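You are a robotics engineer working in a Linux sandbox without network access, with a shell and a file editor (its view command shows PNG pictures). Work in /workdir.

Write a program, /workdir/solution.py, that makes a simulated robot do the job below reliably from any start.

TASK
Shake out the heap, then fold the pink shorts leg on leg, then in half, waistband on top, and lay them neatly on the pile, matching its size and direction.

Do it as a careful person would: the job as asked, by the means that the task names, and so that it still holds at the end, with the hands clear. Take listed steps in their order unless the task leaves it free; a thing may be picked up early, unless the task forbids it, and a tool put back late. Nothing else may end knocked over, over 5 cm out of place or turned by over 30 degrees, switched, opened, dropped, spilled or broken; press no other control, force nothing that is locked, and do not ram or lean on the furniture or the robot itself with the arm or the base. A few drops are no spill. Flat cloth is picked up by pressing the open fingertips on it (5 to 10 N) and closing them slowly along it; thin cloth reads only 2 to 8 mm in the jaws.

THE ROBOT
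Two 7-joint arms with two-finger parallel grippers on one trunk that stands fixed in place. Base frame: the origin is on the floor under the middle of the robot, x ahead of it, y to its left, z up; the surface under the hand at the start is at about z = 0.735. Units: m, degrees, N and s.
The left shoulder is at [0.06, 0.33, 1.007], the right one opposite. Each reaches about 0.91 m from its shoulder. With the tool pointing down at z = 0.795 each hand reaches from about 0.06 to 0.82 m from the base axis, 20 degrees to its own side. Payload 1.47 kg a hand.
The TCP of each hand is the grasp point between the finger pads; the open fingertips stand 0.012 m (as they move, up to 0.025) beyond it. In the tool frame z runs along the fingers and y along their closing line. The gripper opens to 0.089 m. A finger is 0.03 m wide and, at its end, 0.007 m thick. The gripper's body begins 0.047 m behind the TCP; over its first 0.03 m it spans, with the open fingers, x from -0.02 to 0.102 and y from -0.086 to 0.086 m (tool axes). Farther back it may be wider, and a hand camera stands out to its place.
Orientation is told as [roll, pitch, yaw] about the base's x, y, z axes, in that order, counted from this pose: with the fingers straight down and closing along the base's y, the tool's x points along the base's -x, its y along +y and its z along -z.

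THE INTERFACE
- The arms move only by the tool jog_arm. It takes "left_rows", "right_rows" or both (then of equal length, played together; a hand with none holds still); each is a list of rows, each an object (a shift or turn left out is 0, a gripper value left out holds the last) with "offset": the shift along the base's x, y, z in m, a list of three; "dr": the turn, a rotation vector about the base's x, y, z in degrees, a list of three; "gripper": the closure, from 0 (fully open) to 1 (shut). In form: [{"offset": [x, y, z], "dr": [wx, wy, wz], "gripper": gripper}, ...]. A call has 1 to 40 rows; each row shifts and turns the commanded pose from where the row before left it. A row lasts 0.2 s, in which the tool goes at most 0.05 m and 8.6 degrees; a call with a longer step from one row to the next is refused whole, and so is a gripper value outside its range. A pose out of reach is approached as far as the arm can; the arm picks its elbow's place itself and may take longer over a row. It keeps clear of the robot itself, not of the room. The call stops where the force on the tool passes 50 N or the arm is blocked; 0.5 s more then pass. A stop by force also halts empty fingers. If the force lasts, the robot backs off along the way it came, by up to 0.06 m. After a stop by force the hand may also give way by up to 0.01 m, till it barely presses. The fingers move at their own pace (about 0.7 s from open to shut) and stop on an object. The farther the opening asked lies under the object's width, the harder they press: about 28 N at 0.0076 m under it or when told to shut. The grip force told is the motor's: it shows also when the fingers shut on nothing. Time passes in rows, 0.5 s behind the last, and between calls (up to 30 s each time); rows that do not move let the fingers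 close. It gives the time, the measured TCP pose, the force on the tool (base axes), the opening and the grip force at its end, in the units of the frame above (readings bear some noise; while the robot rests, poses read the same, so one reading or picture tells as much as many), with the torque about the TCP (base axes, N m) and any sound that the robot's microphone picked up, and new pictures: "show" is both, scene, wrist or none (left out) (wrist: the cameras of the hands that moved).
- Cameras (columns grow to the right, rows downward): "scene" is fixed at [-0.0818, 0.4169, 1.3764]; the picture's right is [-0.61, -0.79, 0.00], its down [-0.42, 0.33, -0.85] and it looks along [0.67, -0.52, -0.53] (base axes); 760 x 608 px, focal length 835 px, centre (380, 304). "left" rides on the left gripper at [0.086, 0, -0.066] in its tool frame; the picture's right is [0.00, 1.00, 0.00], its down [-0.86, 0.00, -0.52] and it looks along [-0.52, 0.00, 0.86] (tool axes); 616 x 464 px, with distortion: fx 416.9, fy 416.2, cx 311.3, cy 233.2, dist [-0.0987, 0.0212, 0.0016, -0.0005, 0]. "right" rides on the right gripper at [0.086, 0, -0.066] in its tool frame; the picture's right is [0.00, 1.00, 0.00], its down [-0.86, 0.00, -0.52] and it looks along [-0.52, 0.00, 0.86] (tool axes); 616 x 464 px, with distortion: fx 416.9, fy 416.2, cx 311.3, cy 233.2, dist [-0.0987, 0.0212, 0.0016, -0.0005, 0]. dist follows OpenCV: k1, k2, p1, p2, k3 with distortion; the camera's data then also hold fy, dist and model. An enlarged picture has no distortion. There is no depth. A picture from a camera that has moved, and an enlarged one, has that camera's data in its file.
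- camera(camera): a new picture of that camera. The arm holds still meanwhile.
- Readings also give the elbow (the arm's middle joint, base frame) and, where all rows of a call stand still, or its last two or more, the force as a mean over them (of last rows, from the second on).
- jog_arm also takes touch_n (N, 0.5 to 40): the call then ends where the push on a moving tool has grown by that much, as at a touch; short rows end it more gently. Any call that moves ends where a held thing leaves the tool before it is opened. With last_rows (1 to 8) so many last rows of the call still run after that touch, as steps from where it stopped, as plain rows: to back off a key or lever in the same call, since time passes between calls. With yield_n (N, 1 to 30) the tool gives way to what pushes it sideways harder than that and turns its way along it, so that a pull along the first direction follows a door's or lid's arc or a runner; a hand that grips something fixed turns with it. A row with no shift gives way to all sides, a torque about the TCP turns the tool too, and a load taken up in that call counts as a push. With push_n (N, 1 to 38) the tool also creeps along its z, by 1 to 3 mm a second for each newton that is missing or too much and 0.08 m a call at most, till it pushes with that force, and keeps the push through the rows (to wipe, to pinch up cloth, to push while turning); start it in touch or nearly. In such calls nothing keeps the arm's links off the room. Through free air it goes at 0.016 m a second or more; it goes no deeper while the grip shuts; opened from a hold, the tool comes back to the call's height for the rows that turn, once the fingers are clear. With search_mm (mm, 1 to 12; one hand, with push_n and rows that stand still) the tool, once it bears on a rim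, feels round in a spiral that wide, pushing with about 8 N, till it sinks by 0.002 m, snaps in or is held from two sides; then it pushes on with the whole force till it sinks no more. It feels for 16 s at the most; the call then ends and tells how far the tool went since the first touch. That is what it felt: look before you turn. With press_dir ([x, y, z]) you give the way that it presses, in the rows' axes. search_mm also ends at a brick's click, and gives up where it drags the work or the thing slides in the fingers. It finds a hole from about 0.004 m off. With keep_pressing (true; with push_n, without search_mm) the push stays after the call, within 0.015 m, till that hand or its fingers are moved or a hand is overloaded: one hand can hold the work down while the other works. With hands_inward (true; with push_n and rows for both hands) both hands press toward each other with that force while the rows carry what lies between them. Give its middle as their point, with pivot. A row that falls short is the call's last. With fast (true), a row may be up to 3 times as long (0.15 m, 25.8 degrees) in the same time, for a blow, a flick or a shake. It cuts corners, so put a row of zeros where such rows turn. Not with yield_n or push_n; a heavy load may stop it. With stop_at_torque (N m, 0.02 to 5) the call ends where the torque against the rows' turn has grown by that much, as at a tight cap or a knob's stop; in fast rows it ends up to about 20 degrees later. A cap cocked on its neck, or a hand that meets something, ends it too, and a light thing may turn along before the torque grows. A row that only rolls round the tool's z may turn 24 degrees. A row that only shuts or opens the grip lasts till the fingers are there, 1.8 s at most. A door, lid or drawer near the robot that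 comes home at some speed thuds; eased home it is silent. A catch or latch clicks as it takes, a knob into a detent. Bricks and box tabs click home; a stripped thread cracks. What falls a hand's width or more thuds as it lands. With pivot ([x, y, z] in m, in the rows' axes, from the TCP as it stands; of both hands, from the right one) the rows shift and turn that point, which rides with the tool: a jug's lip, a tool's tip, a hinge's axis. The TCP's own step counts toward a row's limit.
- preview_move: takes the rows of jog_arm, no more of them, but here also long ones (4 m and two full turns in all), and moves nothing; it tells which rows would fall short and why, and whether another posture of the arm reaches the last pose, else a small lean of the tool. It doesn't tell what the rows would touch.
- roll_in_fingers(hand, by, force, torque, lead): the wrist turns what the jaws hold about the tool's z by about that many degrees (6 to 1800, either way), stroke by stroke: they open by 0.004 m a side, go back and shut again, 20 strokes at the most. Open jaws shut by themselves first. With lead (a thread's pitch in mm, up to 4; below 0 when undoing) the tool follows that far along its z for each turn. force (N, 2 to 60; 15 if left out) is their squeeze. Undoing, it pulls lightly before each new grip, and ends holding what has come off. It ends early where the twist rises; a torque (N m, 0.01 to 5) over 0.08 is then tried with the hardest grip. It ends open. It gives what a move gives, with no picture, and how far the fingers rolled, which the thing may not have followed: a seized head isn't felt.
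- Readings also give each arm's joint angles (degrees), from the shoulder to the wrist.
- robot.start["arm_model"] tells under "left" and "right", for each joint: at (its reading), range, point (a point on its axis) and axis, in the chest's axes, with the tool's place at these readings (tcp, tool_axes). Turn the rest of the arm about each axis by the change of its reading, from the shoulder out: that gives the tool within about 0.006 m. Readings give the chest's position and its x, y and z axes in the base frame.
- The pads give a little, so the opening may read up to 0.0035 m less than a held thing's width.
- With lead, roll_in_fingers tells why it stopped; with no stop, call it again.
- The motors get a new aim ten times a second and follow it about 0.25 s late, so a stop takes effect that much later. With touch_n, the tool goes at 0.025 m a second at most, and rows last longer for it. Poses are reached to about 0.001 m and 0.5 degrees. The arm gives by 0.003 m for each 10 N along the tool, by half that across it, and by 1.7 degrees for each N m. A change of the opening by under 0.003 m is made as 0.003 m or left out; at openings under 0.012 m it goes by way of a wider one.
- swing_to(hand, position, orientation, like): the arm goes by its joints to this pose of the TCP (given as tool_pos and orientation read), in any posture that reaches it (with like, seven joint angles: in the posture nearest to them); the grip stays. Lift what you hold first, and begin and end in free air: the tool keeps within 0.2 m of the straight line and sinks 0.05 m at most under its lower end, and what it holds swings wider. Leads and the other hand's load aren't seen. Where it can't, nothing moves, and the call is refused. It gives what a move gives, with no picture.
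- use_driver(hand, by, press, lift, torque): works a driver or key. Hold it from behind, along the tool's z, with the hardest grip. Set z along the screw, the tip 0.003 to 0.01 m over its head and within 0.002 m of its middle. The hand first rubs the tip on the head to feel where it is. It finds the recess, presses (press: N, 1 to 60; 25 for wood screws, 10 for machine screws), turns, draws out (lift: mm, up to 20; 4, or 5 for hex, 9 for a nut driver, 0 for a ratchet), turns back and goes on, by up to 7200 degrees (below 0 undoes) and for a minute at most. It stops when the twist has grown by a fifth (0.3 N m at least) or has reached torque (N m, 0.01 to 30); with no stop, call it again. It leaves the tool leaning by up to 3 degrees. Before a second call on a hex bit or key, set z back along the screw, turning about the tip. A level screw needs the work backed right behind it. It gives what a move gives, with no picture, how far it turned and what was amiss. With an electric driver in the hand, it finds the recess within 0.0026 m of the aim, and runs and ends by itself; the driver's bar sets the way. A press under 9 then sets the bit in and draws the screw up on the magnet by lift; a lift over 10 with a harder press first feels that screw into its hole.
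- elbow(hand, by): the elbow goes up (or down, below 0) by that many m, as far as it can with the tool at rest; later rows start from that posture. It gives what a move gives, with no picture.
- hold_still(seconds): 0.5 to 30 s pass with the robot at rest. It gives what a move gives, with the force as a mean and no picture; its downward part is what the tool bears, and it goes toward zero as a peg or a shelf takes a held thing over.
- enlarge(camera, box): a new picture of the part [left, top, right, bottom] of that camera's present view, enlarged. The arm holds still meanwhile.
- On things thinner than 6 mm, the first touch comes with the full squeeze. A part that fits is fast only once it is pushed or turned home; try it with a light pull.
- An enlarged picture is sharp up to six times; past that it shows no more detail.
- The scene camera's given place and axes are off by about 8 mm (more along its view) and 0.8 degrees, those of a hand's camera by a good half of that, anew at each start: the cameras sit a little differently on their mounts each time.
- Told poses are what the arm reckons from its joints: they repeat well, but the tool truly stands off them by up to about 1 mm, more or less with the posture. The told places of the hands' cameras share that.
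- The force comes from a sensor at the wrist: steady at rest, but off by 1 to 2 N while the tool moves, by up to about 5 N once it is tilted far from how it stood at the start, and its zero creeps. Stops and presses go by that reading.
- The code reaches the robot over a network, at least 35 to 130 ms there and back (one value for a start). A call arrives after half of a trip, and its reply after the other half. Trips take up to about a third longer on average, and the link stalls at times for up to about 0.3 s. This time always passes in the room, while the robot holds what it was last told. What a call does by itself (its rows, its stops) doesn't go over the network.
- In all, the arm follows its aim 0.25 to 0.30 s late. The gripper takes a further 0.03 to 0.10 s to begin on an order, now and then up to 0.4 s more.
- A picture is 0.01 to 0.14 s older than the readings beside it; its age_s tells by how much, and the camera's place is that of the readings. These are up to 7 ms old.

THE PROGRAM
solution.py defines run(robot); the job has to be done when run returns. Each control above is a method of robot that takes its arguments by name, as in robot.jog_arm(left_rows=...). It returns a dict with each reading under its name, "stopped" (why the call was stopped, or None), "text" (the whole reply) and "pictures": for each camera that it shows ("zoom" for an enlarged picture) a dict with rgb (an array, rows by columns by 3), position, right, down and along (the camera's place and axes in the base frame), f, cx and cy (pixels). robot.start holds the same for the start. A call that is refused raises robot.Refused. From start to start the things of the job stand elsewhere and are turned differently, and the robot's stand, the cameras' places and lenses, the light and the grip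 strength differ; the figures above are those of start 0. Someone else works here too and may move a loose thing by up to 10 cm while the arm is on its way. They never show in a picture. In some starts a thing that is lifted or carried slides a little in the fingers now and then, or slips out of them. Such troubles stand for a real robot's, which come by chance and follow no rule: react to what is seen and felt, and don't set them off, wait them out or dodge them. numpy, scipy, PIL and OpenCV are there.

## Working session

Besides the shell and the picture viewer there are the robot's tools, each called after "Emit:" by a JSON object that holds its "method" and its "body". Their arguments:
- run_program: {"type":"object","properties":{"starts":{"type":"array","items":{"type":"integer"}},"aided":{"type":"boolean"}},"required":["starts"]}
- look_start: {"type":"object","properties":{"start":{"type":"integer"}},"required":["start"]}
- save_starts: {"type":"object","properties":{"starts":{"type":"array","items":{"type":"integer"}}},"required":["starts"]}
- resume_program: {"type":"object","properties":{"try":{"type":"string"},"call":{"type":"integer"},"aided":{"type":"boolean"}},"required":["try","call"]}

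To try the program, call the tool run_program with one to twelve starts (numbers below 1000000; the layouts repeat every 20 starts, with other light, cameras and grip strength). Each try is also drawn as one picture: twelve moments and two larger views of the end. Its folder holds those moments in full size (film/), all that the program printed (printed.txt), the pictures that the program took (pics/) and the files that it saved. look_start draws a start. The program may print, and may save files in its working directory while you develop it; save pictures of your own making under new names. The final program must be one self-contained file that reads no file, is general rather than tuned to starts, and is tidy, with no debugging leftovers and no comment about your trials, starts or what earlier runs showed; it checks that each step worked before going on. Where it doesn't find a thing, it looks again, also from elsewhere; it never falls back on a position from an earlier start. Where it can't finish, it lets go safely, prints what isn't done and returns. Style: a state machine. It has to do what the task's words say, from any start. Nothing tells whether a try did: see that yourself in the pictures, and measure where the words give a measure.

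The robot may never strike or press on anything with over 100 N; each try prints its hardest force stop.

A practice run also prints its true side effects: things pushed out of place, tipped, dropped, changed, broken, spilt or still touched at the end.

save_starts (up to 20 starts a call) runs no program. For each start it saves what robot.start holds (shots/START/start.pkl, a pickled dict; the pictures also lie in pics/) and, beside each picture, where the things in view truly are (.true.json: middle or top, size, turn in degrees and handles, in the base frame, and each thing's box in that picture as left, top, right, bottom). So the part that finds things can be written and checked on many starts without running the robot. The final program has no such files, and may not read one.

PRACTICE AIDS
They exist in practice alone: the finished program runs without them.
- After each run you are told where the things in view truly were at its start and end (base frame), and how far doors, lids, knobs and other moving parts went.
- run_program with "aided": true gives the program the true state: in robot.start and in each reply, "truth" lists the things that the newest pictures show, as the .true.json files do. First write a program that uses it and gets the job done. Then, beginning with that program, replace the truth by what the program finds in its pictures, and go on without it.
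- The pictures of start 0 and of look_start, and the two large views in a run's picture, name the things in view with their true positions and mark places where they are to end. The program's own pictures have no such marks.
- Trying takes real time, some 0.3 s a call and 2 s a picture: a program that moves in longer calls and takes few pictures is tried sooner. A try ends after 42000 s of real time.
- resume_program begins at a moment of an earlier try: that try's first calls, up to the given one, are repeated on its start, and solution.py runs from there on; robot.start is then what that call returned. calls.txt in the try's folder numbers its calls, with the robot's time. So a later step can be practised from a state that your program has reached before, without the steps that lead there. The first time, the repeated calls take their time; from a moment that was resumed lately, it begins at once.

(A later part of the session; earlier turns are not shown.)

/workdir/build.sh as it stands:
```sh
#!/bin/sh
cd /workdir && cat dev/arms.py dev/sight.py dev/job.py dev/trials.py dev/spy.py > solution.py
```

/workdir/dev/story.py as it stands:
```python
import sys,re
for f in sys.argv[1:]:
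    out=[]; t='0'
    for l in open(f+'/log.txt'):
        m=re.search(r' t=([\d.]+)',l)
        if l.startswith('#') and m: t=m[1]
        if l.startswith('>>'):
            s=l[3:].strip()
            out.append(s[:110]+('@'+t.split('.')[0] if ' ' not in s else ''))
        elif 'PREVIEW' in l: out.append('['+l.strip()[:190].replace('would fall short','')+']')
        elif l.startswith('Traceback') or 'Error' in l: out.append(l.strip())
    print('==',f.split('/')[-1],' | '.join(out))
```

```bash
cd /workdir && cat dev/sight.py
```

```text
CELL = 0.001
MAP_CORNER = vec(0.86, 0.92)
MAP_SIZE = (740, 1460)
BAND_WIDTH = 0.039


def to_cells(points):
    return ((MAP_CORNER - points) / CELL)[..., ::-1]


def to_places(cells):
    return MAP_CORNER - np.asarray(cells, float)[..., ::-1] * CELL


class Plan:
    """The table seen from straight above, put together from a picture and its enlargements."""

    def __init__(self, pictures, height, colour_test=is_pink):
        self.rgb = np.zeros(MAP_SIZE + (3,), np.uint8)
        self.shade = np.zeros(MAP_SIZE, np.float32)
        rows, columns = np.mgrid[1.5:MAP_SIZE[0]:4, 1.5:MAP_SIZE[1]:4]
        places = to_places(np.dstack([columns, rows]))
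        for picture in pictures:
            pixels = to_pixels(picture, places, height).reshape(places.shape).astype(np.float32)
            pixels = cv2.resize(pixels, MAP_SIZE[::-1])
            seen = cv2.inRange(pixels, (2, 2), tuple(float(v - 3) for v in picture["rgb"].shape[1::-1])) > 0
            rgb = cv2.remap(picture["rgb"], pixels, None, cv2.INTER_CUBIC)[seen].astype(np.float32)
            if picture is not pictures[0] and seen.any():
                rgb *= self.rgb[seen].mean(0) / rgb.mean(0)
            self.rgb[seen] = np.clip(rgb, 0, 255)
            self.shade[seen] = np.log(rgb.sum(1) + 10)
        patch = largest_patch(cv2.morphologyEx(colour_test(self.rgb), cv2.MORPH_CLOSE, np.ones((5, 5))))
        outlines = cv2.findContours(patch, cv2.RETR_EXTERNAL, cv2.CHAIN_APPROX_NONE)[0]
        if not outlines or len(outlines[0]) < 200:
            raise Setback("nothing of that colour is in view")
        self.mask = cv2.drawContours(patch, outlines, 0, 1, cv2.FILLED)
        self.outline = to_places(outlines[0][:, 0])
        self.points = to_places(np.argwhere(self.mask[::3, ::3])[:, ::-1] * 3)
        self.area = float(self.mask.sum()) * CELL ** 2

    def covers(self, places):
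        columns, rows = np.moveaxis(np.round(to_cells(places)).astype(int), -1, 0)
        return self.mask[np.clip(rows, 0, MAP_SIZE[0] - 1), np.clip(columns, 0, MAP_SIZE[1] - 1)] > 0

    def farthest(self, way):
        return self.outline[np.argmax(self.outline @ way)]

    def nearest(self, place):
        return self.outline[np.argmin(np.linalg.norm(self.outline - place, axis=1))]

    def inward(self, place, radius=0.06):
        """The direction from a place on the outline into the cloth."""
        return unit(self.points[np.linalg.norm(self.points - place, axis=1) < radius].mean(0) - place)

    def sharpest_tip(self, away_from):
        """The most pointed corner of the outline, preferably not near some places."""
        tips = cv2.convexHull(self.outline.astype(np.float32))[:, 0].astype(float)
        cost = [np.sum(np.linalg.norm(self.points - tip, axis=1) < 0.08)
                + 400 * np.any(np.linalg.norm(away_from - tip, axis=1) < 0.09) for tip in tips]
        return tips[np.argmin(cost)]

    def edge_from(self, place, way, limit=0.4):
        """Where a walk from a place leaves the cloth, or None."""
        walk = place + np.outer(np.arange(0, limit, CELL), way)
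        outside = ~self.covers(walk)
        return walk[np.argmax(outside)] if outside.any() else None

    def band_marks(self):
        """Points of the waistband's seam, and for each the direction toward the band's free edge.

        The seam is a dark line between two rows of stitches. A third row, 24 mm to one side,
        tells it from the other seams."""
        middle, radius = cv2.minEnclosingCircle(to_cells(self.outline).astype(np.float32))
        size = int(2 * radius) + 70
        places, ways = [], []
        for angle in range(0, 180, 6):
            turn = cv2.getRotationMatrix2D(middle, angle, 1.0)
            turn[:, 2] += size / 2 - vec(*middle)
            back = cv2.invertAffineTransform(turn)
            line = cv2.sepFilter2D(cv2.warpAffine(self.shade, turn, (size, size)), -1,
                                   cv2.getGaussianKernel(21, 4.5), vec(1, 1, 0, -4, 0, 1, 1) / 4)
            rows, columns = np.nonzero(line[30:-30] > 0.03)
            found = to_places(np.c_[columns, rows + 30] @ back[:, :2].T + back[:, 2])
            profiles = line[rows[:, None] + np.arange(61), columns[:, None]]
            for sign in (1, -1):
                across, way = profiles[:, ::sign], -sign * back[::-1, 1]
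                third = across[:, 52:57].max(1)
                good = ((across[:, 30] >= across[:, 24:37].max(1))
                        & (np.minimum(across[:, 24:26].max(1), across[:, 35:37].max(1)) > 0.012)
                        & (third > 0.016) & (third < 0.08) & (abs(across[:, 42:49]).max(1) < 0.6 * third)
                        & self.covers(found - way * 0.008) & self.covers(found + way * 0.028))
                places += list(found[good])
                ways += [way] * int(good.sum())
        return np.reshape(places, (-1, 2)), np.reshape(ways, (-1, 2))

    def band(self):
        """The longest run of the waistband's seam, in order, with directions toward the free edge."""
        places, ways = self.band_marks()
        if len(places) < 30:
            return places[:0], ways[:0]
        places, ways = places[::2], ways[::2]
        steps = places[:, None] - places
        lengths = np.linalg.norm(steps, axis=2)
        aside = abs(np.sum(steps * (ways[:, None] + ways), axis=2)) / 2
        linked = (lengths < 0.09) & (aside < 0.003 + 0.15 * lengths) & (ways @ ways.T > 0.9 - 3 * lengths)
        backed = (linked & (lengths < 0.015)).sum(1) >= 8
        labels = connected_components(linked & backed & backed[:, None])[1]
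        run = np.flatnonzero(labels == np.argmax(np.bincount(labels)))
        run = run[np.argsort(places[run] @ left_of(ways[run].mean(0)))]
        near = (linked & (lengths < 0.025))[np.ix_(run, run)]
        return places[run], np.array([unit(way) for way in near @ ways[run]])

    def band_grips(self, places, ways):
        """The two outermost places where the waistband's edge lies bare, each with the way inward."""
        grips = []
        for sign in (1, -1):
            for place, way in list(zip(places, ways))[::-sign][::3]:
                along = left_of(way) * sign
                side = self.edge_from(place + way * 0.02, along, 0.065)
                place = place - along * 0.015 if side is None else side - way * 0.02 - along * 0.018
                edge = self.edge_from(place + way * 0.02, way, 0.05)
                if edge is not None:
                    depth = np.clip((edge - place) @ way, BAND_WIDTH - 0.012, BAND_WIDTH + 0.008)
                    grips.append((place + way * depth, -way))
                    break
                if side is not None:
                    grips.append((side, -along))
                    break
        return grips


class Flat:
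    """Landmarks of shorts that lie spread out with the waistband away from the robot."""

    def __init__(self, plan):
        self.waist = {hand: plan.farthest(bearing(30 * side)) for hand, side in SIDE.items()}
        self.hem = {hand: plan.farthest(bearing(130 * side)) for hand, side in SIDE.items()}
        self.top = (self.waist[LEFT] + self.waist[RIGHT]) / 2
        first, last = (np.argmin(np.linalg.norm(plan.outline - self.hem[hand], axis=1)) for hand in BOTH)
        inseam = np.roll(plan.outline, -first, 0)[:(last - first) % len(plan.outline) + 1]
        self.up = left_of(unit(self.waist[RIGHT] - self.waist[LEFT]))
        fork = int(np.argmax(inseam @ self.up))
        self.crotch = inseam[inseam @ self.up > inseam[fork] @ self.up - 0.012].mean(0)
        self.inner_hem = {hand: leg[np.argmax(leg @ bearing(-130 * SIDE[hand]))]
                          for hand, leg in ((LEFT, inseam[:fork + 1]), (RIGHT, inseam[fork:]))}
        self.area = plan.area

    def is_spread(self):
        low = vec(0.33, 0.265, -0.03, 0.213, 0.44, 0.44, 0.21, 0.21, 0.165, 0.165)
        high = vec(0.39, 0.315, 0.03, 0.25, 0.51, 0.51, 0.28, 0.28, 0.21, 0.21)
        return bool(np.all((low < self.measures()) & (self.measures() < high)))

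    def measures(self):
        rise = self.top - self.crotch
        return [dist(*self.waist.values()), rise @ self.up, rise @ left_of(self.up), self.area,
                *(dist(self.waist[hand], self.hem[hand]) for hand in BOTH),
                *(dist(self.hem[hand], self.inner_hem[hand]) for hand in BOTH),
                *(dist(self.crotch, self.inner_hem[hand]) for hand in BOTH)]


class Pile:
    """The pile's rectangle; `up` points from its fold to its waistband."""

    def __init__(self, plan):
        self.outline = plan.outline
        middle, size, angle = cv2.minAreaRect(plan.outline.astype(np.float32))
        self.middle = vec(*middle)
        axes = [bearing(angle + 90 * k) for k in range(4)]
        self.up = min(axes, key=lambda up: np.max((plan.outline - self.middle) @ (up - left_of(up))))
        for _ in range(2):
            frame = np.column_stack([self.up, left_of(self.up)])
            along, across = ((plan.outline - self.middle) @ frame).T
            fold = (along < along.min() + 0.02) & (abs(across - 0.015) < 0.1)
            side = (across > across.max() - 0.02) & (abs(along) < 0.1)
            if min(fold.sum(), side.sum()) < 100:
                raise Setback("the pile doesn't show whole")
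            slope = np.polyfit(along[side], across[side], 1)[0] - np.polyfit(across[fold], along[fold], 1)[0]
            self.size = vec(np.ptp(along), np.ptp(across))
            self.middle = self.middle + frame @ vec(along.max() + along.min(), across.max() + across.min()) / 2
            self.up = unit(frame @ vec(1, slope / 2))

    def holds(self, place, margin):
        offset = place - self.middle
        return bool(np.all(abs(vec(offset @ self.up, offset @ left_of(self.up))) < self.size / 2 + margin))


class Strip:
    """Shorts folded leg on leg: `corner` is where the middle fold meets the waistband's edge."""

    def __init__(self, plan, up):
        self.up = up
        for _ in range(2):
            frame = np.column_stack([self.up, left_of(self.up)])
            along, across = (plan.outline @ frame).T
            depth = np.percentile(along, 94) - along
            fold = (depth > 0.03) & (depth < 0.25) & (across > across.max() - 0.07)
            if fold.sum() < 100:
                raise Setback("the middle fold doesn't show")
            self.corner = frame @ vec(np.percentile(along, 94), np.median(across[fold]))
            self.up = unit(frame @ vec(1, np.polyfit(along[fold], across[fold], 1)[0]))
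        self.length, self.width = np.max((self.corner - plan.outline) @ frame, axis=0)
        self.area = plan.area

    def place(self, depth, offset):
        return self.corner - self.up * depth - left_of(self.up) * offset
```

```bash
cd /workdir && cat dev/job.py dev/trials.py dev/spy.py
```

```text
CLOTH = TABLE + 0.007
PILE_TOP = TABLE + 0.032
PARK = {LEFT: vec(0.42, 0.52, 1.05, 180, 0, 0), RIGHT: vec(0.42, -0.14, 1.05, -180, 0, 0)}
TABLE_VIEW = camera_pose(LEFT, [0.355, 0.33, 1.485])
TAIL_VIEW = camera_pose(RIGHT, [0.36, 0.06, 1.25], [0, 0.15, -1])
PILE_VIEW = camera_pose(RIGHT, [0.38, -0.10, 1.46])
HALF_SPAN = 0.312
FOLD_DEPTH = 0.274
TIME_LIMIT = 270
TRIAL = {}


class Job:
    """The state machine. Each state is a method that returns the next one."""

    def __init__(self, robot):
        self.arms = Arms(robot)
        self.pile = self.plan = self.flat = self.strip = self.tip = self.grips = None
        self.rounds = self.waist_tries = 0

    def run(self):
        state = self.unwind
        while state and self.arms.readings["t"] < TIME_LIMIT:
            print(state.__name__)
            try:
                state = state()
            except (Setback, self.arms.robot.Refused) as trouble:
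                print(f"{state.__name__}: {trouble}")
                self.let_go()
                state = self.look if self.pile else self.find_pile

    # Seeing

    def survey(self, hand, pose, height=CLOTH, detail=0.0007):
        """A plan of the pink cloth from one hand's camera, and the wide picture."""
        ways = {hand: [pose]}
        ways.update({other: [PARK[other]] for other in BOTH if other != hand and not self.arms.holds(other)})
        pictures = [self.arms.move(ways, 0.12, opening=FULL_OPENING, show="wrist")["pictures"][hand]]
        if hand == LEFT:
            self.arms.tuck_elbow()
        pink = largest_patch(is_pink(pictures[0]["rgb"]))
        if detail and pink.any():
            size = vec(*pink.shape[::-1])
            tile = size * detail * pictures[0]["f"] / (pictures[0]["position"][2] - height)
            box = cv2.boundingRect(pink)
            first, last = vec(*box[:2]) - 12, vec(*box[:2]) + box[2:] + 12 - tile
            counts = 1 + np.ceil(np.maximum(last - first, 0) / (tile - 16)).astype(int)
            for column in np.linspace(first[0], last[0], counts[0]):
                for row in np.linspace(first[1], last[1], counts[1]):
                    corner = np.clip([column, row], 0, size - tile)
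                    pictures.append(self.arms.picture(hand, [*corner, *(corner + tile)]))
        return Plan(pictures, height), pictures[0]

    def pile_edge(self):
        return self.pile.outline[:, 1].max()

    # Handling

    def pinch_pose(self, hand, grip, opening, gap, swivel):
        """The pose for a pinch at an edge, turned by up to `swivel` where that spares a lean."""
        edge, inward, near = grip
        options = []
        for turn in np.linspace(-swivel, swivel, 7):
            way = bearing(heading(inward) + turn)
            middle = edge + way * (opening / 2 - gap)
            yaw = near + wrap(heading(way) - 90 - near, 180)
            pose = reach(hand, *(middle + way * 0.012), TABLE + 0.03, yaw, lean=left_of(way))
            lean = np.linalg.norm(pose[4:])
            pose[:2] = middle - axes_of(pose)[:2, 2] * 0.025 + unit(pose[4:]) * min(lean / 8, 1) * 0.012
            options.append((lean + 0.3 * abs(turn) + 3000 * overreach(hand, pose), pose, way))
        return min(options, key=lambda option: option[0])[1:]

    def pinch(self, grips, opening=0.045, gap=0.008, swivel=0, anchored=True):
        """Pinch the cloth. A grip is (place on its edge, way inward, yaw to stay near).

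        One pad starts `gap` outside the edge. Anchored, it sweeps the cloth against the other pad."""
        arms = self.arms
        for opening, gap in ((opening, gap), (opening + 0.015, gap - 0.018), (opening + 0.028, gap + 0.004)):
            ways, rows = {}, {}
            on_pile = any(self.pile.holds(grip[0] + grip[1] * 0.02, 0.035) for grip in grips.values())
            for hand, grip in grips.items():
                pose, way = self.pinch_pose(hand, grip, opening, gap, swivel)
                low = tips_at(pose, opening, (PILE_TOP if on_pile else TABLE) + 0.011)
                above, here = reach(hand, *low[:2], 0.86, low[3], low[4:]), arms.pose(hand)
                clear = reach(hand, min(low[0], 0.46), (here[1] + low[1]) / 2, 1.04, (here[3] + low[3]) / 2)
                ways[hand] = [clear if here[2] > 1.1 else vec(*here[:2], max(here[2], 0.8), *here[3:]), above, low]
                sweep = [*(way * (opening / 2 - 0.003) / 6 * anchored), 0.0]
                rows[hand] = [{}] * (14 if on_pile else 5)
                rows[hand] += [{"gripper": closure(opening * k / 6), "offset": sweep} for k in range(5, -1, -1)] + [{}]
            arms.move(ways, [0.12, 0.1, 0.04], opening=opening)
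            arms.jog(rows, push_n=7, press_dir=[0, 0, -1], show="wrist")
            grips = {hand: grip for hand, grip in grips.items() if not arms.holds(hand)}
            if not grips:
                return
            print("empty", list(grips))
        raise Setback("the fingers caught no cloth")

    def check_hold(self, hands=BOTH):
        if not all(self.arms.holds(hand) for hand in hands):
            raise Setback("the cloth slipped out of the fingers")

    def release(self, outward, height=TABLE + 0.011, stroke=0.04):
        """Open, and leave by skimming outward, which lays over what stood up in the jaws."""
        arms, ways = self.arms, {}
        arms.set_opening(outward, 0.04)
        for hand, way in outward.items():
            here = arms.pose(hand)
            end = tips_at(reach(hand, *(here[:2] + way * stroke), *here[2:4], here[4:]), 0.04, height)
            ways[hand] = [end, reach(hand, *end[:2], height + 0.13, end[3], end[4:])]
        arms.move(ways, [0.015, 0.045], show="wrist")

    def carry(self, way, step, **options):
        """Move both hands through pairs of poses."""
        self.arms.move({hand: [pair[hand] for pair in way] for hand in BOTH}, step, **options)
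        self.check_hold()

    def turn_over(self, ends, heights, lead=None):
        """Carry corners in low arcs to places just above the cloth."""
        tracks = {}
        for hand, (place, turn) in ends.items():
            here = self.arms.pose(hand)
            end = tips_at(reach(hand, *place, TABLE + 0.035, here[3] + turn, lean=vec(1, 0)), 0.004, TABLE + 0.013)
            tracks[hand] = []
            for phase in np.linspace(0, 1, 16)[1:-1]:
                share = ((1 - np.cos(np.pi * phase)) / 2) ** (0.65 if hand == lead else 1)
                pose = shifted(here + (end - here) * share, z=heights[hand] * np.sin(np.pi * phase))
                tracks[hand].append(reach(hand, *pose[:4], pose[4:]))
            tracks[hand] += [shifted(end, z=0.006), end]
        self.arms.play(tracks, show="wrist")
        self.check_hold(ends)

    def shake_and_trail(self):
        """Hang the shorts from the left hand, shake them and lay them out in a line toward the left."""
        arms, y = self.arms, max(self.pile_edge() + 0.06, 0.03)
        here = arms.pose(LEFT)
        arms.move({LEFT: [reach(LEFT, *here[:2], here[2] + 0.06, here[3], here[4:]), reach(LEFT, 0.4, 0.25, 1.15),
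                          reach(LEFT, 0.37, y + 0.1, 1.48)]}, [0.04, 0.1, 0.1])
        self.check_hold([LEFT])
        top = reach(LEFT, 0.37, y, 1.485)
        arms.play({LEFT: [shifted(top, z=z) for z in (-0.02, -0.13, -0.01, -0.13, -0.01, -0.13, 0, 0)]})
        way = [reach(LEFT, 0.37, y + s, 1.485 - s * 0.96) for s in (0.15, 0.35, 0.7)]
        arms.move({LEFT: way + [reach(LEFT, 0.37, y + 0.77, TABLE + 0.05)]}, [0.06, 0.075, 0.075, 0.045])
        self.check_hold([LEFT])

    def shake_and_lay(self, middle, stretch):
        """Lift the shorts with both hands, pull them taut, shake them and lay them away from the robot.

        `middle` gives the y of the middle between the hands for a distance between them."""
        arms = self.arms
        start = {hand: arms.pose(hand) for hand in BOTH}
        span = start[LEFT][:2] - start[RIGHT][:2]
        width = np.linalg.norm(span) - 0.015
        yaw = {hand: side * np.clip(side * (start[hand][3] + wrap(90 - heading(span))), 60, 280)
               for hand, side in SIDE.items()}

        def pair(x, z, tilt=0.0):
            return {hand: reach(hand, x, middle(width) + side * width / 2, z, yaw[hand], (tilt, 0))
                    for hand, side in SIDE.items()}

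        high, stretch = pair(0.34, 1.27), min(0.74 - width, stretch)
        high[LEFT][4:] = reach(LEFT, *shifted(high[LEFT], y=stretch)[:3])[4:]
        lifted = {hand: reach(hand, *pose[:2], pose[2] + 0.06, pose[3], pose[4:]) for hand, pose in start.items()}
        self.carry([lifted, pair(0.42, 1.03), high], [0.04, 0.09, 0.09])
        arms.move({LEFT: [shifted(arms.pose(LEFT), y=stretch)]}, 0.005, touch_n=2.5)
        width = arms.pose(LEFT)[1] - arms.pose(RIGHT)[1] - 0.003
        print("width", round(width, 3))
        self.carry([pair(0.32, 1.29), pair(0.39, 1.24)] * 3 + [pair(0.32, 1.29)], [0.06] + [0.12] * 6, show="scene")
        z = 1.25 if width < 0.55 else 1.22
        down = {hand: tips_at(pose, 0.004, TABLE + 0.012) for hand, pose in pair(0.68, TABLE + 0.04, 15).items()}
        self.carry([pair(0.18, z), pair(0.30, z - 0.10), pair(0.48, z - 0.27, 8), pair(0.65, TABLE + 0.08, 15), down],
                   [0.06, 0.045, 0.048, 0.048, 0.03])

    def let_go(self):
        """Put down whatever is held, on the free table, and draw both hands back."""
        arms = self.arms
        holding = [hand for hand in BOTH if arms.holds(hand) and arms.pose(hand)[2] > TABLE + 0.12]
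        for hands in ([hand for hand in BOTH if hand not in holding], holding):
            try:
                if hands is holding and hands:
                    poses = {hand: arms.pose(hand) for hand in hands}
                    shift = vec(0.45, 0.24) - np.mean([pose[:2] for pose in poses.values()], axis=0)
                    arms.move({hand: [reach(hand, *(pose[:2] + shift), z, pose[3]) for z in (1.05, TABLE + 0.11)]
                               for hand, pose in poses.items()})
            except (Setback, arms.robot.Refused) as trouble:
                print(f"let_go: {trouble}")
            for hand in hands:
                try:
                    arms.set_opening([hand], 0.06)
                    here = arms.pose(hand)
                    arms.move({hand: [reach(hand, *here[:2], max(here[2], TABLE + 0.15), here[3], here[4:]), PARK[hand]]},
                              [0.04, 0.1])
                except (Setback, arms.robot.Refused) as trouble:
                    print(f"let_go: {trouble}")

    # States

    def unwind(self):
        self.arms.move({hand: [vec(0.42, PARK[hand][1], 1.05, 90 * side, 0, 0)] for hand, side in SIDE.items()}, 0.1)
        return self.find_pile

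    def find_pile(self):
        reply = self.arms.move({LEFT: [PARK[LEFT]], RIGHT: [PILE_VIEW]}, 0.1, opening=FULL_OPENING, show="wrist")
        self.pile = Pile(Plan([reply["pictures"][RIGHT]], PILE_TOP, is_blue))
        print("pile", self.pile.middle.round(3), round(heading(self.pile.up), 1), self.pile.size.round(3))
        return self.look

    def look(self):
        """See how the shorts lie, and choose the next step by it."""
        self.plan, _ = self.survey(LEFT, TABLE_VIEW, detail=0.0007 if self.rounds else 0)
        if not self.rounds:
            return self.shake_heap
        self.flat = flat = Flat(self.plan)
        seam, ways = self.plan.band()
        print("flat", np.round(flat.measures(), 3).tolist(), "band", len(seam))
        if (flat.is_spread() and abs(heading(flat.up)) < 12 and 0.66 < flat.top[0] < 0.77
                and self.pile_edge() + 0.30 < flat.crotch[1] < 0.37):
            return self.spread_legs
        self.grips = self.plan.band_grips(seam, ways)
        if len(self.grips) == 2 and dist(self.grips[0][0], self.grips[1][0]) > 0.2 and self.waist_tries < 3:
            return self.take_waist
        self.tip = self.plan.sharpest_tip(seam)
        return self.shake_heap if self.rounds % 3 == 0 else self.take_tip

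    def shake_heap(self):
        """Shake the shorts out by any edge."""
        edge = self.plan.farthest(bearing(20 if self.plan.points[:, 0].max() < 0.7 else 100))
        self.pinch({LEFT: (edge, self.plan.inward(edge), 180)}, 0.06, 0.0, swivel=45, anchored=False)
        self.shake_and_trail()
        self.release({LEFT: vec(0, 1)}, TABLE + 0.025, 0.03)
        self.plan, _ = self.survey(LEFT, TABLE_VIEW, detail=0)
        self.tip = self.plan.farthest(vec(0, -1))
        return self.take_tip

    def take_tip(self):
        """Hang the shorts by a corner, so that the opposite one trails last."""
        self.rounds += 1
        self.waist_tries = 0
        self.pinch({LEFT: (self.tip, self.plan.inward(self.tip), 180)}, 0.042, swivel=45)
        self.shake_and_trail()
        return self.open_out

    def open_out(self):
        """Take the trailing corner too and lay the shorts out wide, which bares the waistband."""
        plan, _ = self.survey(RIGHT, TAIL_VIEW, detail=0)
        tip = plan.farthest(vec(0, -1))
        print("length", round(dist(tip, self.arms.pose(LEFT)[:2]), 3))
        self.pinch({RIGHT: (tip, plan.inward(tip), -180)}, 0.042, swivel=45)
        self.shake_and_lay(lambda width: max(0.05, self.pile_edge() + (0.07 if width > 0.55 else 0.13)) + width / 2, 0.2)
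        self.release({LEFT: bearing(70), RIGHT: bearing(-50)})
        return self.look

    def take_waist(self):
        """Shake the shorts out by both ends of the waistband and lay them flat."""
        self.waist_tries += 1
        right, left = sorted(self.grips, key=lambda grip: heading(grip[0] + vec(0.3, 0)))
        turn = wrap(90 - heading(left[0] - right[0]))
        near = -160 if dist(left[0], right[0]) > 0.265 else -200
        self.pinch({LEFT: (*left, 160 - turn / 2), RIGHT: (*right, near - turn / 2)}, 0.042, swivel=45)
        self.shake_and_lay(lambda width: max(0.27, self.pile_edge() + 0.345), 0.15)
        self.release({hand: vec(1, 0) for hand in BOTH}, stroke=0.05)
        return self.look

    def spread_legs(self):
        """Draw the hems apart till the legs lie smooth and equally wide of the middle."""
        flat, arms = self.flat, self.arms
        up = unit(flat.up + unit(flat.top - flat.crotch))
        grips, self.hem_grips = {}, {}
        for hand, side in SIDE.items():
            seam = unit(flat.waist[hand] - flat.hem[hand])
            edge = self.plan.nearest(flat.hem[hand] + seam * 0.02 + left_of(seam) * side * 0.02)
            grips[hand] = (edge, -left_of(seam) * side, REST_YAW[hand])
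            aside = HALF_SPAN - 0.006 - abs((flat.waist[hand] - flat.top) @ left_of(up))
            self.hem_grips[hand] = (flat.waist[hand] + left_of(up) * side * aside
                                    - up * np.sqrt(dist(edge, flat.waist[hand]) ** 2 - aside ** 2))
        self.pinch(grips, swivel=15)
        here = {hand: arms.pose(hand) for hand in BOTH}
        ends = {hand: tips_at(reach(hand, *self.hem_grips[hand], *here[hand][2:4], here[hand][4:]), 0.004, TABLE + 0.011)
                for hand in BOTH}
        self.carry([{hand: shifted((here[hand] + ends[hand]) / 2, z=0.012) for hand in BOTH}, ends], 0.012, show="wrist")
        self.release({RIGHT: -left_of(up)}, stroke=0.02)
        self.up = up
        return self.fold_legs

    def fold_legs(self):
        """Lay the left leg on the right one.

        The right hand can't reach the left hem, so the left hand first brings it between the legs."""
        flat, arms, up = self.flat, self.arms, self.up
        left = left_of(up)
        hem_end = self.hem_grips[RIGHT] + left * 0.004
        if TRIAL.get("one"):
            arms.move({RIGHT: [vec(0.42, -0.25, 1.05, -180, 0, 0)]}, 0.1)
            self.turn_over({LEFT: (hem_end, 28)}, {LEFT: TRIAL["one"]})
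            self.release({LEFT: -left}, TABLE + 0.013)
            return self.check_strip
        arms.move({RIGHT: [vec(0.36, -0.05, 0.9, -180, 0, 0)]}, 0.1)
        between = (self.hem_grips[LEFT] + self.hem_grips[RIGHT]) / 2 + up * TRIAL.get("ahead", 0.06) - left * 0.005
        self.turn_over({LEFT: (between, 40)}, {LEFT: 0.09})
        self.release({LEFT: -left}, stroke=0.025)
        self.survey(LEFT, TABLE_VIEW, detail=0.001) if TRIAL.get("peek") else arms.move({LEFT: [reach(LEFT, 0.5, 0.47, 0.88)]}, 0.1)
        inward = bearing(heading(left) + 32)
        self.pinch({LEFT: (flat.waist[LEFT] - up * 0.02 + left * 0.002, -left, 180), RIGHT: (between, inward, -180)}, 0.042)
        self.turn_over({LEFT: (flat.waist[RIGHT] - up * 0.02 + left * 0.006, 0), RIGHT: (hem_end, -17)},
                       {LEFT: TRIAL.get("high", 0.11), RIGHT: TRIAL.get("high", 0.11)}, lead=RIGHT)
        self.release({hand: -left for hand in BOTH}, TABLE + 0.014)
        return self.check_strip

    def check_strip(self):
        """See that leg lies on leg, and look at the pile again."""
        self.arms.move({LEFT: [reach(LEFT, 0.5, 0.35, 0.98)], RIGHT: [PARK[RIGHT]]}, 0.1)
        self.plan, picture = self.survey(RIGHT, PILE_VIEW, CLOTH + 0.003)
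        self.pile = Pile(Plan([picture], PILE_TOP, is_blue))
        self.strip = strip = Strip(self.plan, self.up)
        print("strip", strip.corner.round(3), round(heading(strip.up), 1), np.round([strip.length, strip.width, strip.area], 3))
        return self.fold_in_half

    def fold_in_half(self):
        """Lift the shorts where they are to fold, and lay them on the pile with the waistband on top."""
        strip, pile, arms = self.strip, self.pile, self.arms
        opening = TRIAL.get("opening", 0.06)
        seam = self.plan.edge_from(strip.place(FOLD_DEPTH, 0.1), -left_of(strip.up))
        if seam is None:
            raise Setback("the side seam doesn't show")
        offset = {LEFT: 0.04, RIGHT: dist(seam, strip.place(FOLD_DEPTH, 0)) - TRIAL.get("inset", 0.025)}
        yaw = {LEFT: 268, RIGHT: -90}
        self.pinch({hand: (strip.place(FOLD_DEPTH - opening / 2, offset[hand]), -strip.up, yaw[hand]) for hand in BOTH},
                   opening, 0.0, anchored=False)

        def pair(place, z, up, tilt=0.0):
            return {hand: reach(hand, *(place - left_of(up) * offset[hand]), z, min(yaw[hand] + heading(up), 272), up * tilt)
                    for hand in BOTH}

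        start, up = strip.place(FOLD_DEPTH, 0), pile.up
        end = pile.middle + left_of(up) * strip.width / 2 - up * (FOLD_DEPTH / 2 - 0.02)
        self.carry([pair(start, 0.9, strip.up), pair(start, 1.08, strip.up, 10)], 0.04, show="both")
        arms.tuck_elbow()
        self.carry([pair((start + end + up * 0.28) / 2, 1.09, up, 25), pair(end + up * 0.28, 1.07, up, 42)], 0.04, show="both")
        arms.tuck_elbow()
        down = {hand: tips_at(pose, 0.008, PILE_TOP + 0.018) for hand, pose in pair(end, PILE_TOP + 0.04, up).items()}
        self.carry([pair(end + up * 0.2, 1.005, up, 35), pair(end + up * 0.03, 0.84, up, 5), down], [0.03, 0.035, 0.012], show="both")
        self.release({hand: -up for hand in BOTH}, PILE_TOP + 0.02, 0.035)
        return self.check_result

    def check_result(self):
        self.arms.move({LEFT: [reach(LEFT, 0.42, 0.2, 1.0, 230)], RIGHT: [reach(RIGHT, 0.42, -0.25, 1.0, -130)]}, 0.1)
        plan, _ = self.survey(RIGHT, PILE_VIEW, PILE_TOP + 0.01, 0.0006)
        spots = (plan.outline - self.pile.middle) @ np.column_stack([self.pile.up, left_of(self.pile.up)])
        print("result", spots.min(0).round(3), spots.max(0).round(3), round(plan.area, 4))


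TRIALS = {6: dict(one=0.06, opening=0.06), 8: dict(one=0.11, opening=0.075), 9: dict(one=0.17, opening=0.045),
          13: dict(peek=1, opening=0.06), 16: dict(peek=1, ahead=0.08, opening=0.075), 17: dict(peek=1, ahead=0.045, opening=0.045),
          18: dict(high=0.08, opening=0.06, inset=0.012), 19: dict(high=0.14, opening=0.075, inset=0.012), 20: dict(opening=0.045, inset=0.012),
          21: dict(high=0.08, opening=0.06, inset=0.04), 22: dict(high=0.14, opening=0.075, inset=0.04), 23: dict(opening=0.06)}


import json, os, sys, time


class Spy:
    """Development wrapper: logs calls, saves pictures with truth."""
    def __init__(s, robot):
        s.r = robot; s.start = robot.start; s.Refused = robot.Refused; s.n = 0; s.t0 = time.time(); s.truth = None; s.piles = None
        s.f = open('log.txt', 'a', buffering=1); os.makedirs('my', exist_ok=True); s.D = dict(robot.start)
        s.number = int(os.getcwd().split('start')[-1].split('_')[0]); s.note(robot.start)
    def log(s, *a): s.f.write(' '.join(str(v) for v in a) + '\n')
    def note(s, res):
        for th in res.get('truth') or []:
            if 'pink' in th.get('name', ''):
                s.truth = th; s.log('    truth', th['own_corners'], th['neck'], th['lies_open'], th['top_z'], {k: v for k, v in th.items() if k not in ('name', 'centre', 'corners', 'top_z', 'own_corners', 'lies_open', 'neck', 'box')})
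        p = [th for th in res.get('truth') or [] if 'folded' in th.get('name', '')]
        if p:
            p = max(p, key=lambda t: t['centre'][2])
            if p['centre'][2] > 0.75:
                if s.piles is None or s.piles['centre'] != p['centre']: s.log('    pile', p['centre'], p['yaw'])
                s.piles = p
    def __getattr__(s, name):
        def call(**kw):
            f = sys._getframe(1); names = []
            while f and len(names) < 2:
                n = f.f_code.co_name
                if n not in ('jog', 'play', 'move', 'picture', 'run', '<listcomp>', '<dictcomp>', '<genexpr>', '<lambda>'): names.append(n)
                if n == 'run': break
                f = f.f_back
            tag = '.'.join(names[::-1])
            res = getattr(s.r, name)(**kw); s.n += 1
            if name == 'preview_move': 
                if 'every row' not in res['text']: s.log('#%d PREVIEW %s' % (s.n, tag), res['text'][:300].replace('\n', '|'))
                return res
            s.D.update(res); D = s.D
            s.log('#%d %s %s t=%.1f real=%.0f' % (s.n, tag, '' if name == 'jog_arm' else name, D['t'], time.time() - s.t0), 'STOP ' + str(res['stopped'])[:150] if res.get('stopped') else '')
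            if name not in ('camera', 'enlarge'):
                for h in BOTH:
                    q = pose_of(D[h + '_tool_pos'], Rotation.from_euler('xyz', D[h + '_orientation'], degrees=True).as_matrix() @ TOOL_DOWN, REST_YAW[h])
                    s.log('   ', h[0], D[h + '_tool_pos'], q[3:].round().astype(int).tolist(), 'w', D[h + '_grip_width'], 'F', D[h + '_wrist_force'], 'q', [int(v) for v in D[h + '_joint angles']], 'e', np.round(D[h + '_elbow'], 2).tolist())
                for line in res['text'].split('\n'):
                    if ': [' not in line and not line.startswith(('t:', 'left_', 'right_', 'stop', 'truth', 'pictures')): s.log('    !', line[:250])
            s.note(res)
            for cam, p in (res.get('pictures') or {}).items():
                file = 'my/%03d_%s_%s' % (s.n, tag, cam)
                cv2.imwrite(file + '.png', p['rgb'][:, :, ::-1])
                d = {k: np.array(v).tolist() for k, v in p.items() if k != 'rgb'}; d['truth'] = s.truth; d['pile'] = s.piles
                d['hands'] = {h: D[h + '_tool_pos'] + D[h + '_orientation'] + [D[h + '_grip_width']] for h in BOTH}
                json.dump(d, open(file + '.json', 'w'))
            return res
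        return call


def run(robot):
    import traceback
    spy = Spy(robot)
    Job.run.__globals__['print'] = lambda *a: spy.log('>>', *a)
    TRIAL.update(TRIALS.get(spy.number, {})); spy.log('>> trial', TRIAL)
    try:
        Job(spy).run()
    except Exception:
        spy.log(traceback.format_exc())
```

```bash
cd /workdir && sed -i 's/min(yaw\[hand\] + heading(up), 272)/min(yaw[hand] + heading(up), 260)/; s/yaw = {LEFT: 268, RIGHT: -90}/yaw = {LEFT: 260, RIGHT: -90}/' dev/job.py && ./build.sh && python3 dev/mock3.py 6 21 2>&1 | tail -40
```

```text
result [-0.135 -0.152] [0.134 0.152] 0.0712
-- check_result 67 122.5 -> None
===== 21
-- unwind 1 1.5 -> find_pile
pile [ 0.455 -0.206] 13.0 [0.269 0.303]
-- find_pile 2 3.0 -> look
-- look 3 4.3 -> shake_heap
-- shake_heap 11 22.3 -> take_tip
-- take_tip 16 36.2 -> open_out
length 0.7
width 0.737
-- open_out 25 57.1 -> look
flat [0.648, 0.34, -0.001, 0.171, 0.369, 0.37, 0.0, 0.352, 0.176, 0.176] band 0
-- look 30 59.0 -> take_tip
width 0.442
-- take_waist 38 82.6 -> look
flat [0.363, 0.292, -0.002, 0.221, 0.481, 0.483, 0.25, 0.25, 0.181, 0.181] band 0
-- look 43 84.3 -> spread_legs
width 0.431
-- take_waist 51 108.3 -> look
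flat [0.364, 0.293, 0.001, 0.221, 0.482, 0.481, 0.25, 0.25, 0.181, 0.181] band 0
-- look 56 110.0 -> spread_legs
-- spread_legs 61 119.5 -> fold_legs
63 turn_over arms 0.362 q4 166 136 [0.33 0.31 0.77] [ 0.36 -0.05  0.9 ]
64 release arms 0.362 q4 166 136 [0.33 0.31 0.77] [ 0.36 -0.05  0.9 ]
67 move arms 0.135 q4 79 59 [0.69 0.49 0.77] [0.32 0.32 0.77]
68 fold_legs arms 0.126 q4 80 52 [0.69 0.47 0.77] [0.32 0.34 0.77]
-- fold_legs 71 138.5 -> check_strip
strip [0.709 0.315] 0.0 [0.469 0.311 0.112]
-- check_strip 75 140.9 -> fold_in_half
76 move arms 0.189 q4 148 107 [0.43 0.27 0.77] [0.43 0.09 0.77]
77 fold_in_half arms 0.189 q4 148 107 [0.43 0.27 0.77] [0.43 0.09 0.77]
78 move arms 0.189 q4 127 87 [0.43 0.27 1.08] [0.43 0.09 1.08]
79 move arms 0.188 q4 88 126 [ 0.59 -0.06  1.07] [ 0.63 -0.24  1.07]
80 move arms 0.189 q4 116 163 [ 0.31 -0.12  0.81] [ 0.36 -0.3   0.81]
81 release arms 0.189 q4 116 163 [ 0.31 -0.12  0.81] [ 0.36 -0.3   0.81]
82 move arms 0.19 q4 113 156 [ 0.28 -0.13  0.92] [ 0.32 -0.31  0.92]
-- fold_in_half 82 157.4 -> check_result
result [-0.134 -0.152] [0.134 0.152] 0.0712
-- check_result 86 160.0 -> None
```

Emit:
{"method": "run_program", "body": {"starts": [6,8,9,13,16,17,18,19,20,21,22,23], "aided": true}}

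```text
start 6: the program ran to its end; ended at 161 s after 110 calls; force stops 0; side effects: none; picture: runs/011_start6/film.png
truly, at the start (base frame, m): pink pyjama shorts middle [0.509, 0.087, 0.769], its own corners (two of the hem, then the upper outer ends) [[0.465, 0.066, 0.736], [0.577, 0.055, 0.736], [0.587, 0.05, 0.761], [0.47, 0.049, 0.757]], the middle of its top edge [0.592, 0.088, 0.779], 18% lying open; folded shorts middle [0.41, -0.232, 0.759], turned -85.0 degrees; folded shorts middle [0.403, -0.231, 0.743], turned -87.0 degrees
truly, at the end (base frame, m): pink pyjama shorts middle [0.376, -0.215, 0.777], its own corners (two of the hem, then the upper outer ends) [[0.431, -0.344, 0.769], [0.48, -0.357, 0.78], [0.544, -0.282, 0.777], [0.528, -0.234, 0.784]], the middle of its top edge [0.534, -0.09, 0.774], 32% lying open

start 8: the program ran to its end; ended at 160 s after 110 calls; force stops 0; side effects: none; picture: runs/011_start8/film.png
truly, at the start (base frame, m): pink pyjama shorts middle [0.509, 0.087, 0.769], its own corners (two of the hem, then the upper outer ends) [[0.465, 0.066, 0.736], [0.577, 0.055, 0.736], [0.587, 0.049, 0.761], [0.47, 0.049, 0.757]], the middle of its top edge [0.592, 0.088, 0.779], 18% lying open; folded shorts middle [0.446, -0.264, 0.759], turned -111.0 degrees; folded shorts middle [0.451, -0.251, 0.743], turned -113.0 degrees
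truly, at the end (base frame, m): pink pyjama shorts middle [0.437, -0.215, 0.782], its own corners (two of the hem, then the upper outer ends) [[0.506, -0.285, 0.772], [0.475, -0.372, 0.771], [0.517, -0.354, 0.779], [0.556, -0.188, 0.814]], the middle of its top edge [0.608, -0.199, 0.77], 27% lying open

start 9: the program ran to its end; ended at 183 s after 127 calls; force stops 0; side effects: none; picture: runs/011_start9/film.png
truly, at the start (base frame, m): pink pyjama shorts middle [0.509, 0.087, 0.769], its own corners (two of the hem, then the upper outer ends) [[0.465, 0.066, 0.736], [0.577, 0.055, 0.736], [0.587, 0.05, 0.761], [0.47, 0.049, 0.757]], the middle of its top edge [0.592, 0.088, 0.779], 18% lying open; folded shorts middle [0.417, -0.314, 0.759], turned -81.0 degrees; folded shorts middle [0.411, -0.31, 0.743], turned -83.0 degrees
truly, at the end (base frame, m): pink pyjama shorts middle [0.437, -0.283, 0.786], its own corners (two of the hem, then the upper outer ends) [[0.482, -0.158, 0.78], [0.536, -0.432, 0.738], [0.5, -0.422, 0.781], [0.465, -0.133, 0.784]], the middle of its top edge [0.57, -0.272, 0.771], 29% lying open

start 13: the program ran to its end; ended at 170 s after 124 calls; force stops 0; side effects: none; picture: runs/011_start13/film.png
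truly, at the start (base frame, m): pink pyjama shorts middle [0.527, 0.113, 0.769], its own corners (two of the hem, then the upper outer ends) [[0.571, 0.134, 0.736], [0.458, 0.145, 0.736], [0.449, 0.151, 0.761], [0.566, 0.152, 0.757]], the middle of its top edge [0.443, 0.113, 0.779], 18% lying open; folded shorts middle [0.462, -0.252, 0.759], turned -76.0 degrees; folded shorts middle [0.455, -0.245, 0.743], turned -79.0 degrees
truly, at the end (base frame, m): pink pyjama shorts middle [0.431, -0.228, 0.777], its own corners (two of the hem, then the upper outer ends) [[0.507, -0.395, 0.768], [0.551, -0.338, 0.776], [0.577, -0.214, 0.783], [0.596, -0.249, 0.772]], the middle of its top edge [0.553, -0.071, 0.79], 33% lying open

start 16: the program ran to its end; ended at 281 s after 186 calls; force stops 0; side effects: pyjama shorts is still touched; picture: runs/011_start16/film.png
truly, at the start (base frame, m): pink pyjama shorts middle [0.509, 0.087, 0.769], its own corners (two of the hem, then the upper outer ends) [[0.465, 0.066, 0.736], [0.577, 0.055, 0.736], [0.587, 0.049, 0.761], [0.47, 0.049, 0.757]], the middle of its top edge [0.592, 0.088, 0.779], 18% lying open; folded shorts middle [0.477, -0.311, 0.759], turned -89.0 degrees; folded shorts middle [0.469, -0.313, 0.743], turned -92.0 degrees
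truly, at the end (base frame, m): pink pyjama shorts middle [0.364, 0.51, 0.754], its own corners (two of the hem, then the upper outer ends) [[0.403, 0.347, 0.736], [0.277, 0.684, 0.738], [0.353, 0.408, 0.736], [0.322, 0.31, 0.748]], the middle of its top edge [0.369, 0.369, 0.741], 31% lying open; folded shorts middle [0.477, -0.311, 0.759], turned -89.0 degrees; folded shorts middle [0.469, -0.313, 0.743], turned -92.0 degrees

start 17: the program ran to its end; ended at 296 s after 192 calls; force stops 0; side effects: none; picture: runs/011_start17/film.png
truly, at the start (base frame, m): pink pyjama shorts middle [0.509, 0.087, 0.769], its own corners (two of the hem, then the upper outer ends) [[0.465, 0.066, 0.736], [0.577, 0.055, 0.736], [0.587, 0.05, 0.761], [0.47, 0.049, 0.757]], the middle of its top edge [0.592, 0.088, 0.779], 18% lying open; folded shorts middle [0.462, -0.277, 0.759], turned -89.0 degrees; folded shorts middle [0.454, -0.279, 0.743], turned -91.0 degrees
truly, at the end (base frame, m): pink pyjama shorts middle [0.469, 0.275, 0.74], its own corners (two of the hem, then the upper outer ends) [[0.236, 0.01, 0.737], [0.239, 0.558, 0.743], [0.701, 0.461, 0.752], [0.69, 0.09, 0.748]], the middle of its top edge [0.679, 0.276, 0.741], 90% lying open

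start 18: the program ran to its end; ended at 173 s after 120 calls; force stops 0; side effects: none; picture: runs/011_start18/film.png
truly, at the start (base frame, m): pink pyjama shorts middle [0.527, 0.113, 0.769], its own corners (two of the hem, then the upper outer ends) [[0.571, 0.134, 0.736], [0.458, 0.145, 0.736], [0.449, 0.151, 0.761], [0.566, 0.152, 0.757]], the middle of its top edge [0.443, 0.113, 0.779], 18% lying open; folded shorts middle [0.43, -0.296, 0.759], turned -83.0 degrees; folded shorts middle [0.424, -0.294, 0.743], turned -86.0 degrees
truly, at the end (base frame, m): pink pyjama shorts middle [0.4, -0.264, 0.777], its own corners (two of the hem, then the upper outer ends) [[0.439, -0.431, 0.768], [0.489, -0.412, 0.778], [0.572, -0.283, 0.778], [0.559, -0.288, 0.787]], the middle of its top edge [0.548, -0.126, 0.792], 32% lying open

start 19: the program ran to its end; ended at 174 s after 122 calls; force stops 0; side effects: none; picture: runs/011_start19/film.png
truly, at the start (base frame, m): pink pyjama shorts middle [0.509, 0.087, 0.769], its own corners (two of the hem, then the upper outer ends) [[0.465, 0.066, 0.736], [0.577, 0.055, 0.736], [0.587, 0.049, 0.761], [0.47, 0.049, 0.757]], the middle of its top edge [0.592, 0.088, 0.779], 18% lying open; folded shorts middle [0.461, -0.228, 0.759], turned -79.0 degrees; folded shorts middle [0.455, -0.223, 0.743], turned -81.0 degrees
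truly, at the end (base frame, m): pink pyjama shorts middle [0.424, -0.2, 0.777], its own corners (two of the hem, then the upper outer ends) [[0.486, -0.341, 0.768], [0.517, -0.351, 0.779], [0.584, -0.201, 0.777], [0.578, -0.214, 0.797]], the middle of its top edge [0.553, -0.041, 0.792], 31% lying open

start 20: the program ran to its end; ended at 174 s after 117 calls; force stops 0; side effects: none; picture: runs/011_start20/film.png
truly, at the start (base frame, m): pink pyjama shorts middle [0.497, 0.094, 0.768], its own corners (two of the hem, then the upper outer ends) [[0.487, 0.048, 0.736], [0.616, 0.057, 0.736], [0.615, 0.162, 0.74], [0.467, 0.187, 0.737]], the middle of its top edge [0.573, 0.114, 0.736], 18% lying open; folded shorts middle [0.432, -0.254, 0.759], turned -88.0 degrees; folded shorts middle [0.424, -0.255, 0.743], turned -91.0 degrees
truly, at the end (base frame, m): pink pyjama shorts middle [0.454, -0.167, 0.775], its own corners (two of the hem, then the upper outer ends) [[0.483, -0.376, 0.769], [0.56, -0.058, 0.74], [0.612, -0.017, 0.747], [0.573, -0.285, 0.768]], the middle of its top edge [0.572, -0.106, 0.808], 38% lying open

start 21: the program ran to its end; ended at 275 s after 180 calls; force stops 0; side effects: none; picture: runs/011_start21/film.png
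truly, at the start (base frame, m): pink pyjama shorts middle [0.509, 0.087, 0.769], its own corners (two of the hem, then the upper outer ends) [[0.465, 0.066, 0.736], [0.577, 0.055, 0.736], [0.587, 0.049, 0.761], [0.47, 0.049, 0.757]], the middle of its top edge [0.592, 0.088, 0.779], 18% lying open; folded shorts middle [0.455, -0.206, 0.759], turned -77.0 degrees; folded shorts middle [0.45, -0.201, 0.743], turned -80.0 degrees
truly, at the end (base frame, m): pink pyjama shorts middle [0.595, 0.397, 0.743], its own corners (two of the hem, then the upper outer ends) [[0.702, 0.374, 0.748], [0.655, 0.044, 0.736], [0.381, 0.341, 0.743], [0.562, 0.666, 0.745]], the middle of its top edge [0.463, 0.513, 0.737], 53% lying open; folded shorts middle [0.45, -0.201, 0.743], turned -80.0 degrees; folded shorts middle [0.455, -0.206, 0.759], turned -77.0 degrees

start 22: the program ran to its end; ended at 271 s after 184 calls; force stops 0; side effects: none; picture: runs/011_start22/film.png
truly, at the start (base frame, m): pink pyjama shorts middle [0.509, 0.087, 0.769], its own corners (two of the hem, then the upper outer ends) [[0.465, 0.066, 0.736], [0.577, 0.055, 0.736], [0.587, 0.05, 0.761], [0.47, 0.049, 0.757]], the middle of its top edge [0.592, 0.088, 0.779], 18% lying open; folded shorts middle [0.492, -0.277, 0.759], turned -104.0 degrees; folded shorts middle [0.492, -0.266, 0.743], turned -107.0 degrees
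truly, at the end (base frame, m): pink pyjama shorts middle [0.458, 0.126, 0.742], its own corners (two of the hem, then the upper outer ends) [[0.261, -0.057, 0.747], [0.228, -0.032, 0.737], [0.677, 0.096, 0.745], [0.692, 0.068, 0.744]], the middle of its top edge [0.695, 0.254, 0.755], 49% lying open

start 23: the program ran to its end; ended at 228 s after 151 calls; force stops 0; side effects: none; picture: runs/011_start23/film.png
truly, at the start (base frame, m): pink pyjama shorts middle [0.509, 0.087, 0.769], its own corners (two of the hem, then the upper outer ends) [[0.465, 0.066, 0.736], [0.577, 0.055, 0.736], [0.587, 0.05, 0.761], [0.47, 0.049, 0.757]], the middle of its top edge [0.592, 0.088, 0.779], 18% lying open; folded shorts middle [0.485, -0.289, 0.759], turned -95.0 degrees; folded shorts middle [0.477, -0.283, 0.743], turned -97.0 degrees
truly, at the end (base frame, m): pink pyjama shorts middle [0.47, -0.252, 0.777], its own corners (two of the hem, then the upper outer ends) [[0.497, -0.403, 0.771], [0.528, -0.426, 0.779], [0.637, -0.301, 0.781], [0.616, -0.302, 0.774]], the middle of its top edge [0.628, -0.124, 0.787], 32% lying open
```

```bash
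cd /workdir && python3 dev/story.py runs/011_start* 2>&1 | cut -c1-220 | head -250
```

```text
== 011_start13 trial {'peek': 1, 'opening': 0.06} | unwind@0 | find_pile@1 | pile [ 0.458 -0.243] 12.9 [0.276 0.309] | look@3 | shake_heap@5 | take_tip@35 | open_out@51 | length 0.663 | width 0.658 | look@73 | flat [0.65
== 011_start16 trial {'peek': 1, 'ahead': 0.08, 'opening': 0.075} | unwind@0 | find_pile@2 | pile [ 0.478 -0.3  ] 0.3 [0.272 0.306] | look@5 | shake_heap@7 | take_tip@36 | take_tip: stopped in row 10 (left hand): the hel
== 011_start17 trial {'peek': 1, 'ahead': 0.045, 'opening': 0.045} | unwind@0 | find_pile@2 | pile [ 0.467 -0.267] 0.8 [0.266 0.299] | look@5 | shake_heap@7 | take_tip@32 | open_out@50 | length 0.619 | width 0.634 | look
== 011_start18 trial {'high': 0.08, 'opening': 0.06, 'inset': 0.012} | unwind@0 | find_pile@2 | pile [ 0.429 -0.287] 6.8 [0.269 0.299] | look@4 | shake_heap@6 | take_tip@29 | open_out@46 | length 0.563 | width 0.552 | lo
== 011_start19 trial {'high': 0.14, 'opening': 0.075, 'inset': 0.012} | unwind@0 | find_pile@2 | pile [ 0.457 -0.222] 11.4 [0.27  0.302] | look@4 | shake_heap@7 | take_tip@30 | open_out@45 | length 0.657 | width 0.67 | l
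== 011_start20 trial {'opening': 0.045, 'inset': 0.012} | unwind@0 | find_pile@2 | pile [ 0.432 -0.244] 0.5 [0.269 0.302] | look@3 | shake_heap@5 | take_tip@29 | open_out@46 | length 0.581 | width 0.59 | look@69 | flat [
== 011_start21 trial {'high': 0.08, 'opening': 0.06, 'inset': 0.04} | unwind@0 | find_pile@2 | pile [ 0.467 -0.196] 12.2 [0.273 0.305] | look@5 | shake_heap@7 | take_tip@35 | open_out@50 | length 0.672 | width 0.684 | lo
== 011_start22 trial {'high': 0.14, 'opening': 0.075, 'inset': 0.04} | unwind@0 | find_pile@1 | pile [ 0.495 -0.275] -14.2 [0.274 0.308] | look@3 | shake_heap@6 | take_tip@32 | open_out@50 | length 0.645 | width 0.633 | 
== 011_start23 trial {'opening': 0.06} | unwind@0 | find_pile@3 | pile [ 0.488 -0.286] -4.5 [0.273 0.304] | look@5 | shake_heap@7 | take_tip@34 | open_out@52 | length 0.638 | width 0.639 | look@75 | flat [0.646, 0.29, -0
== 011_start6 trial {'one': 0.06, 'opening': 0.06} | unwind@0 | find_pile@1 | pile [ 0.407 -0.229] 5.6 [0.272 0.302] | look@3 | shake_heap@6 | take_tip@35 | open_out@51 | length 0.686 | width 0.688 | look@74 | flat [0.66
== 011_start8 trial {'one': 0.11, 'opening': 0.075} | unwind@0 | find_pile@1 | pile [ 0.454 -0.258] -20.8 [0.269 0.301] | look@3 | shake_heap@6 | take_tip@30 | open_out@47 | length 0.68 | width 0.689 | look@73 | flat [0.
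== 011_start9 trial {'one': 0.17, 'opening': 0.045} | unwind@0 | find_pile@2 | pile [ 0.416 -0.303] 8.3 [0.271 0.303] | look@5 | shake_heap@7 | take_tip@33 | take_tip: stopped in row 9 (left hand): the held thing left th
```

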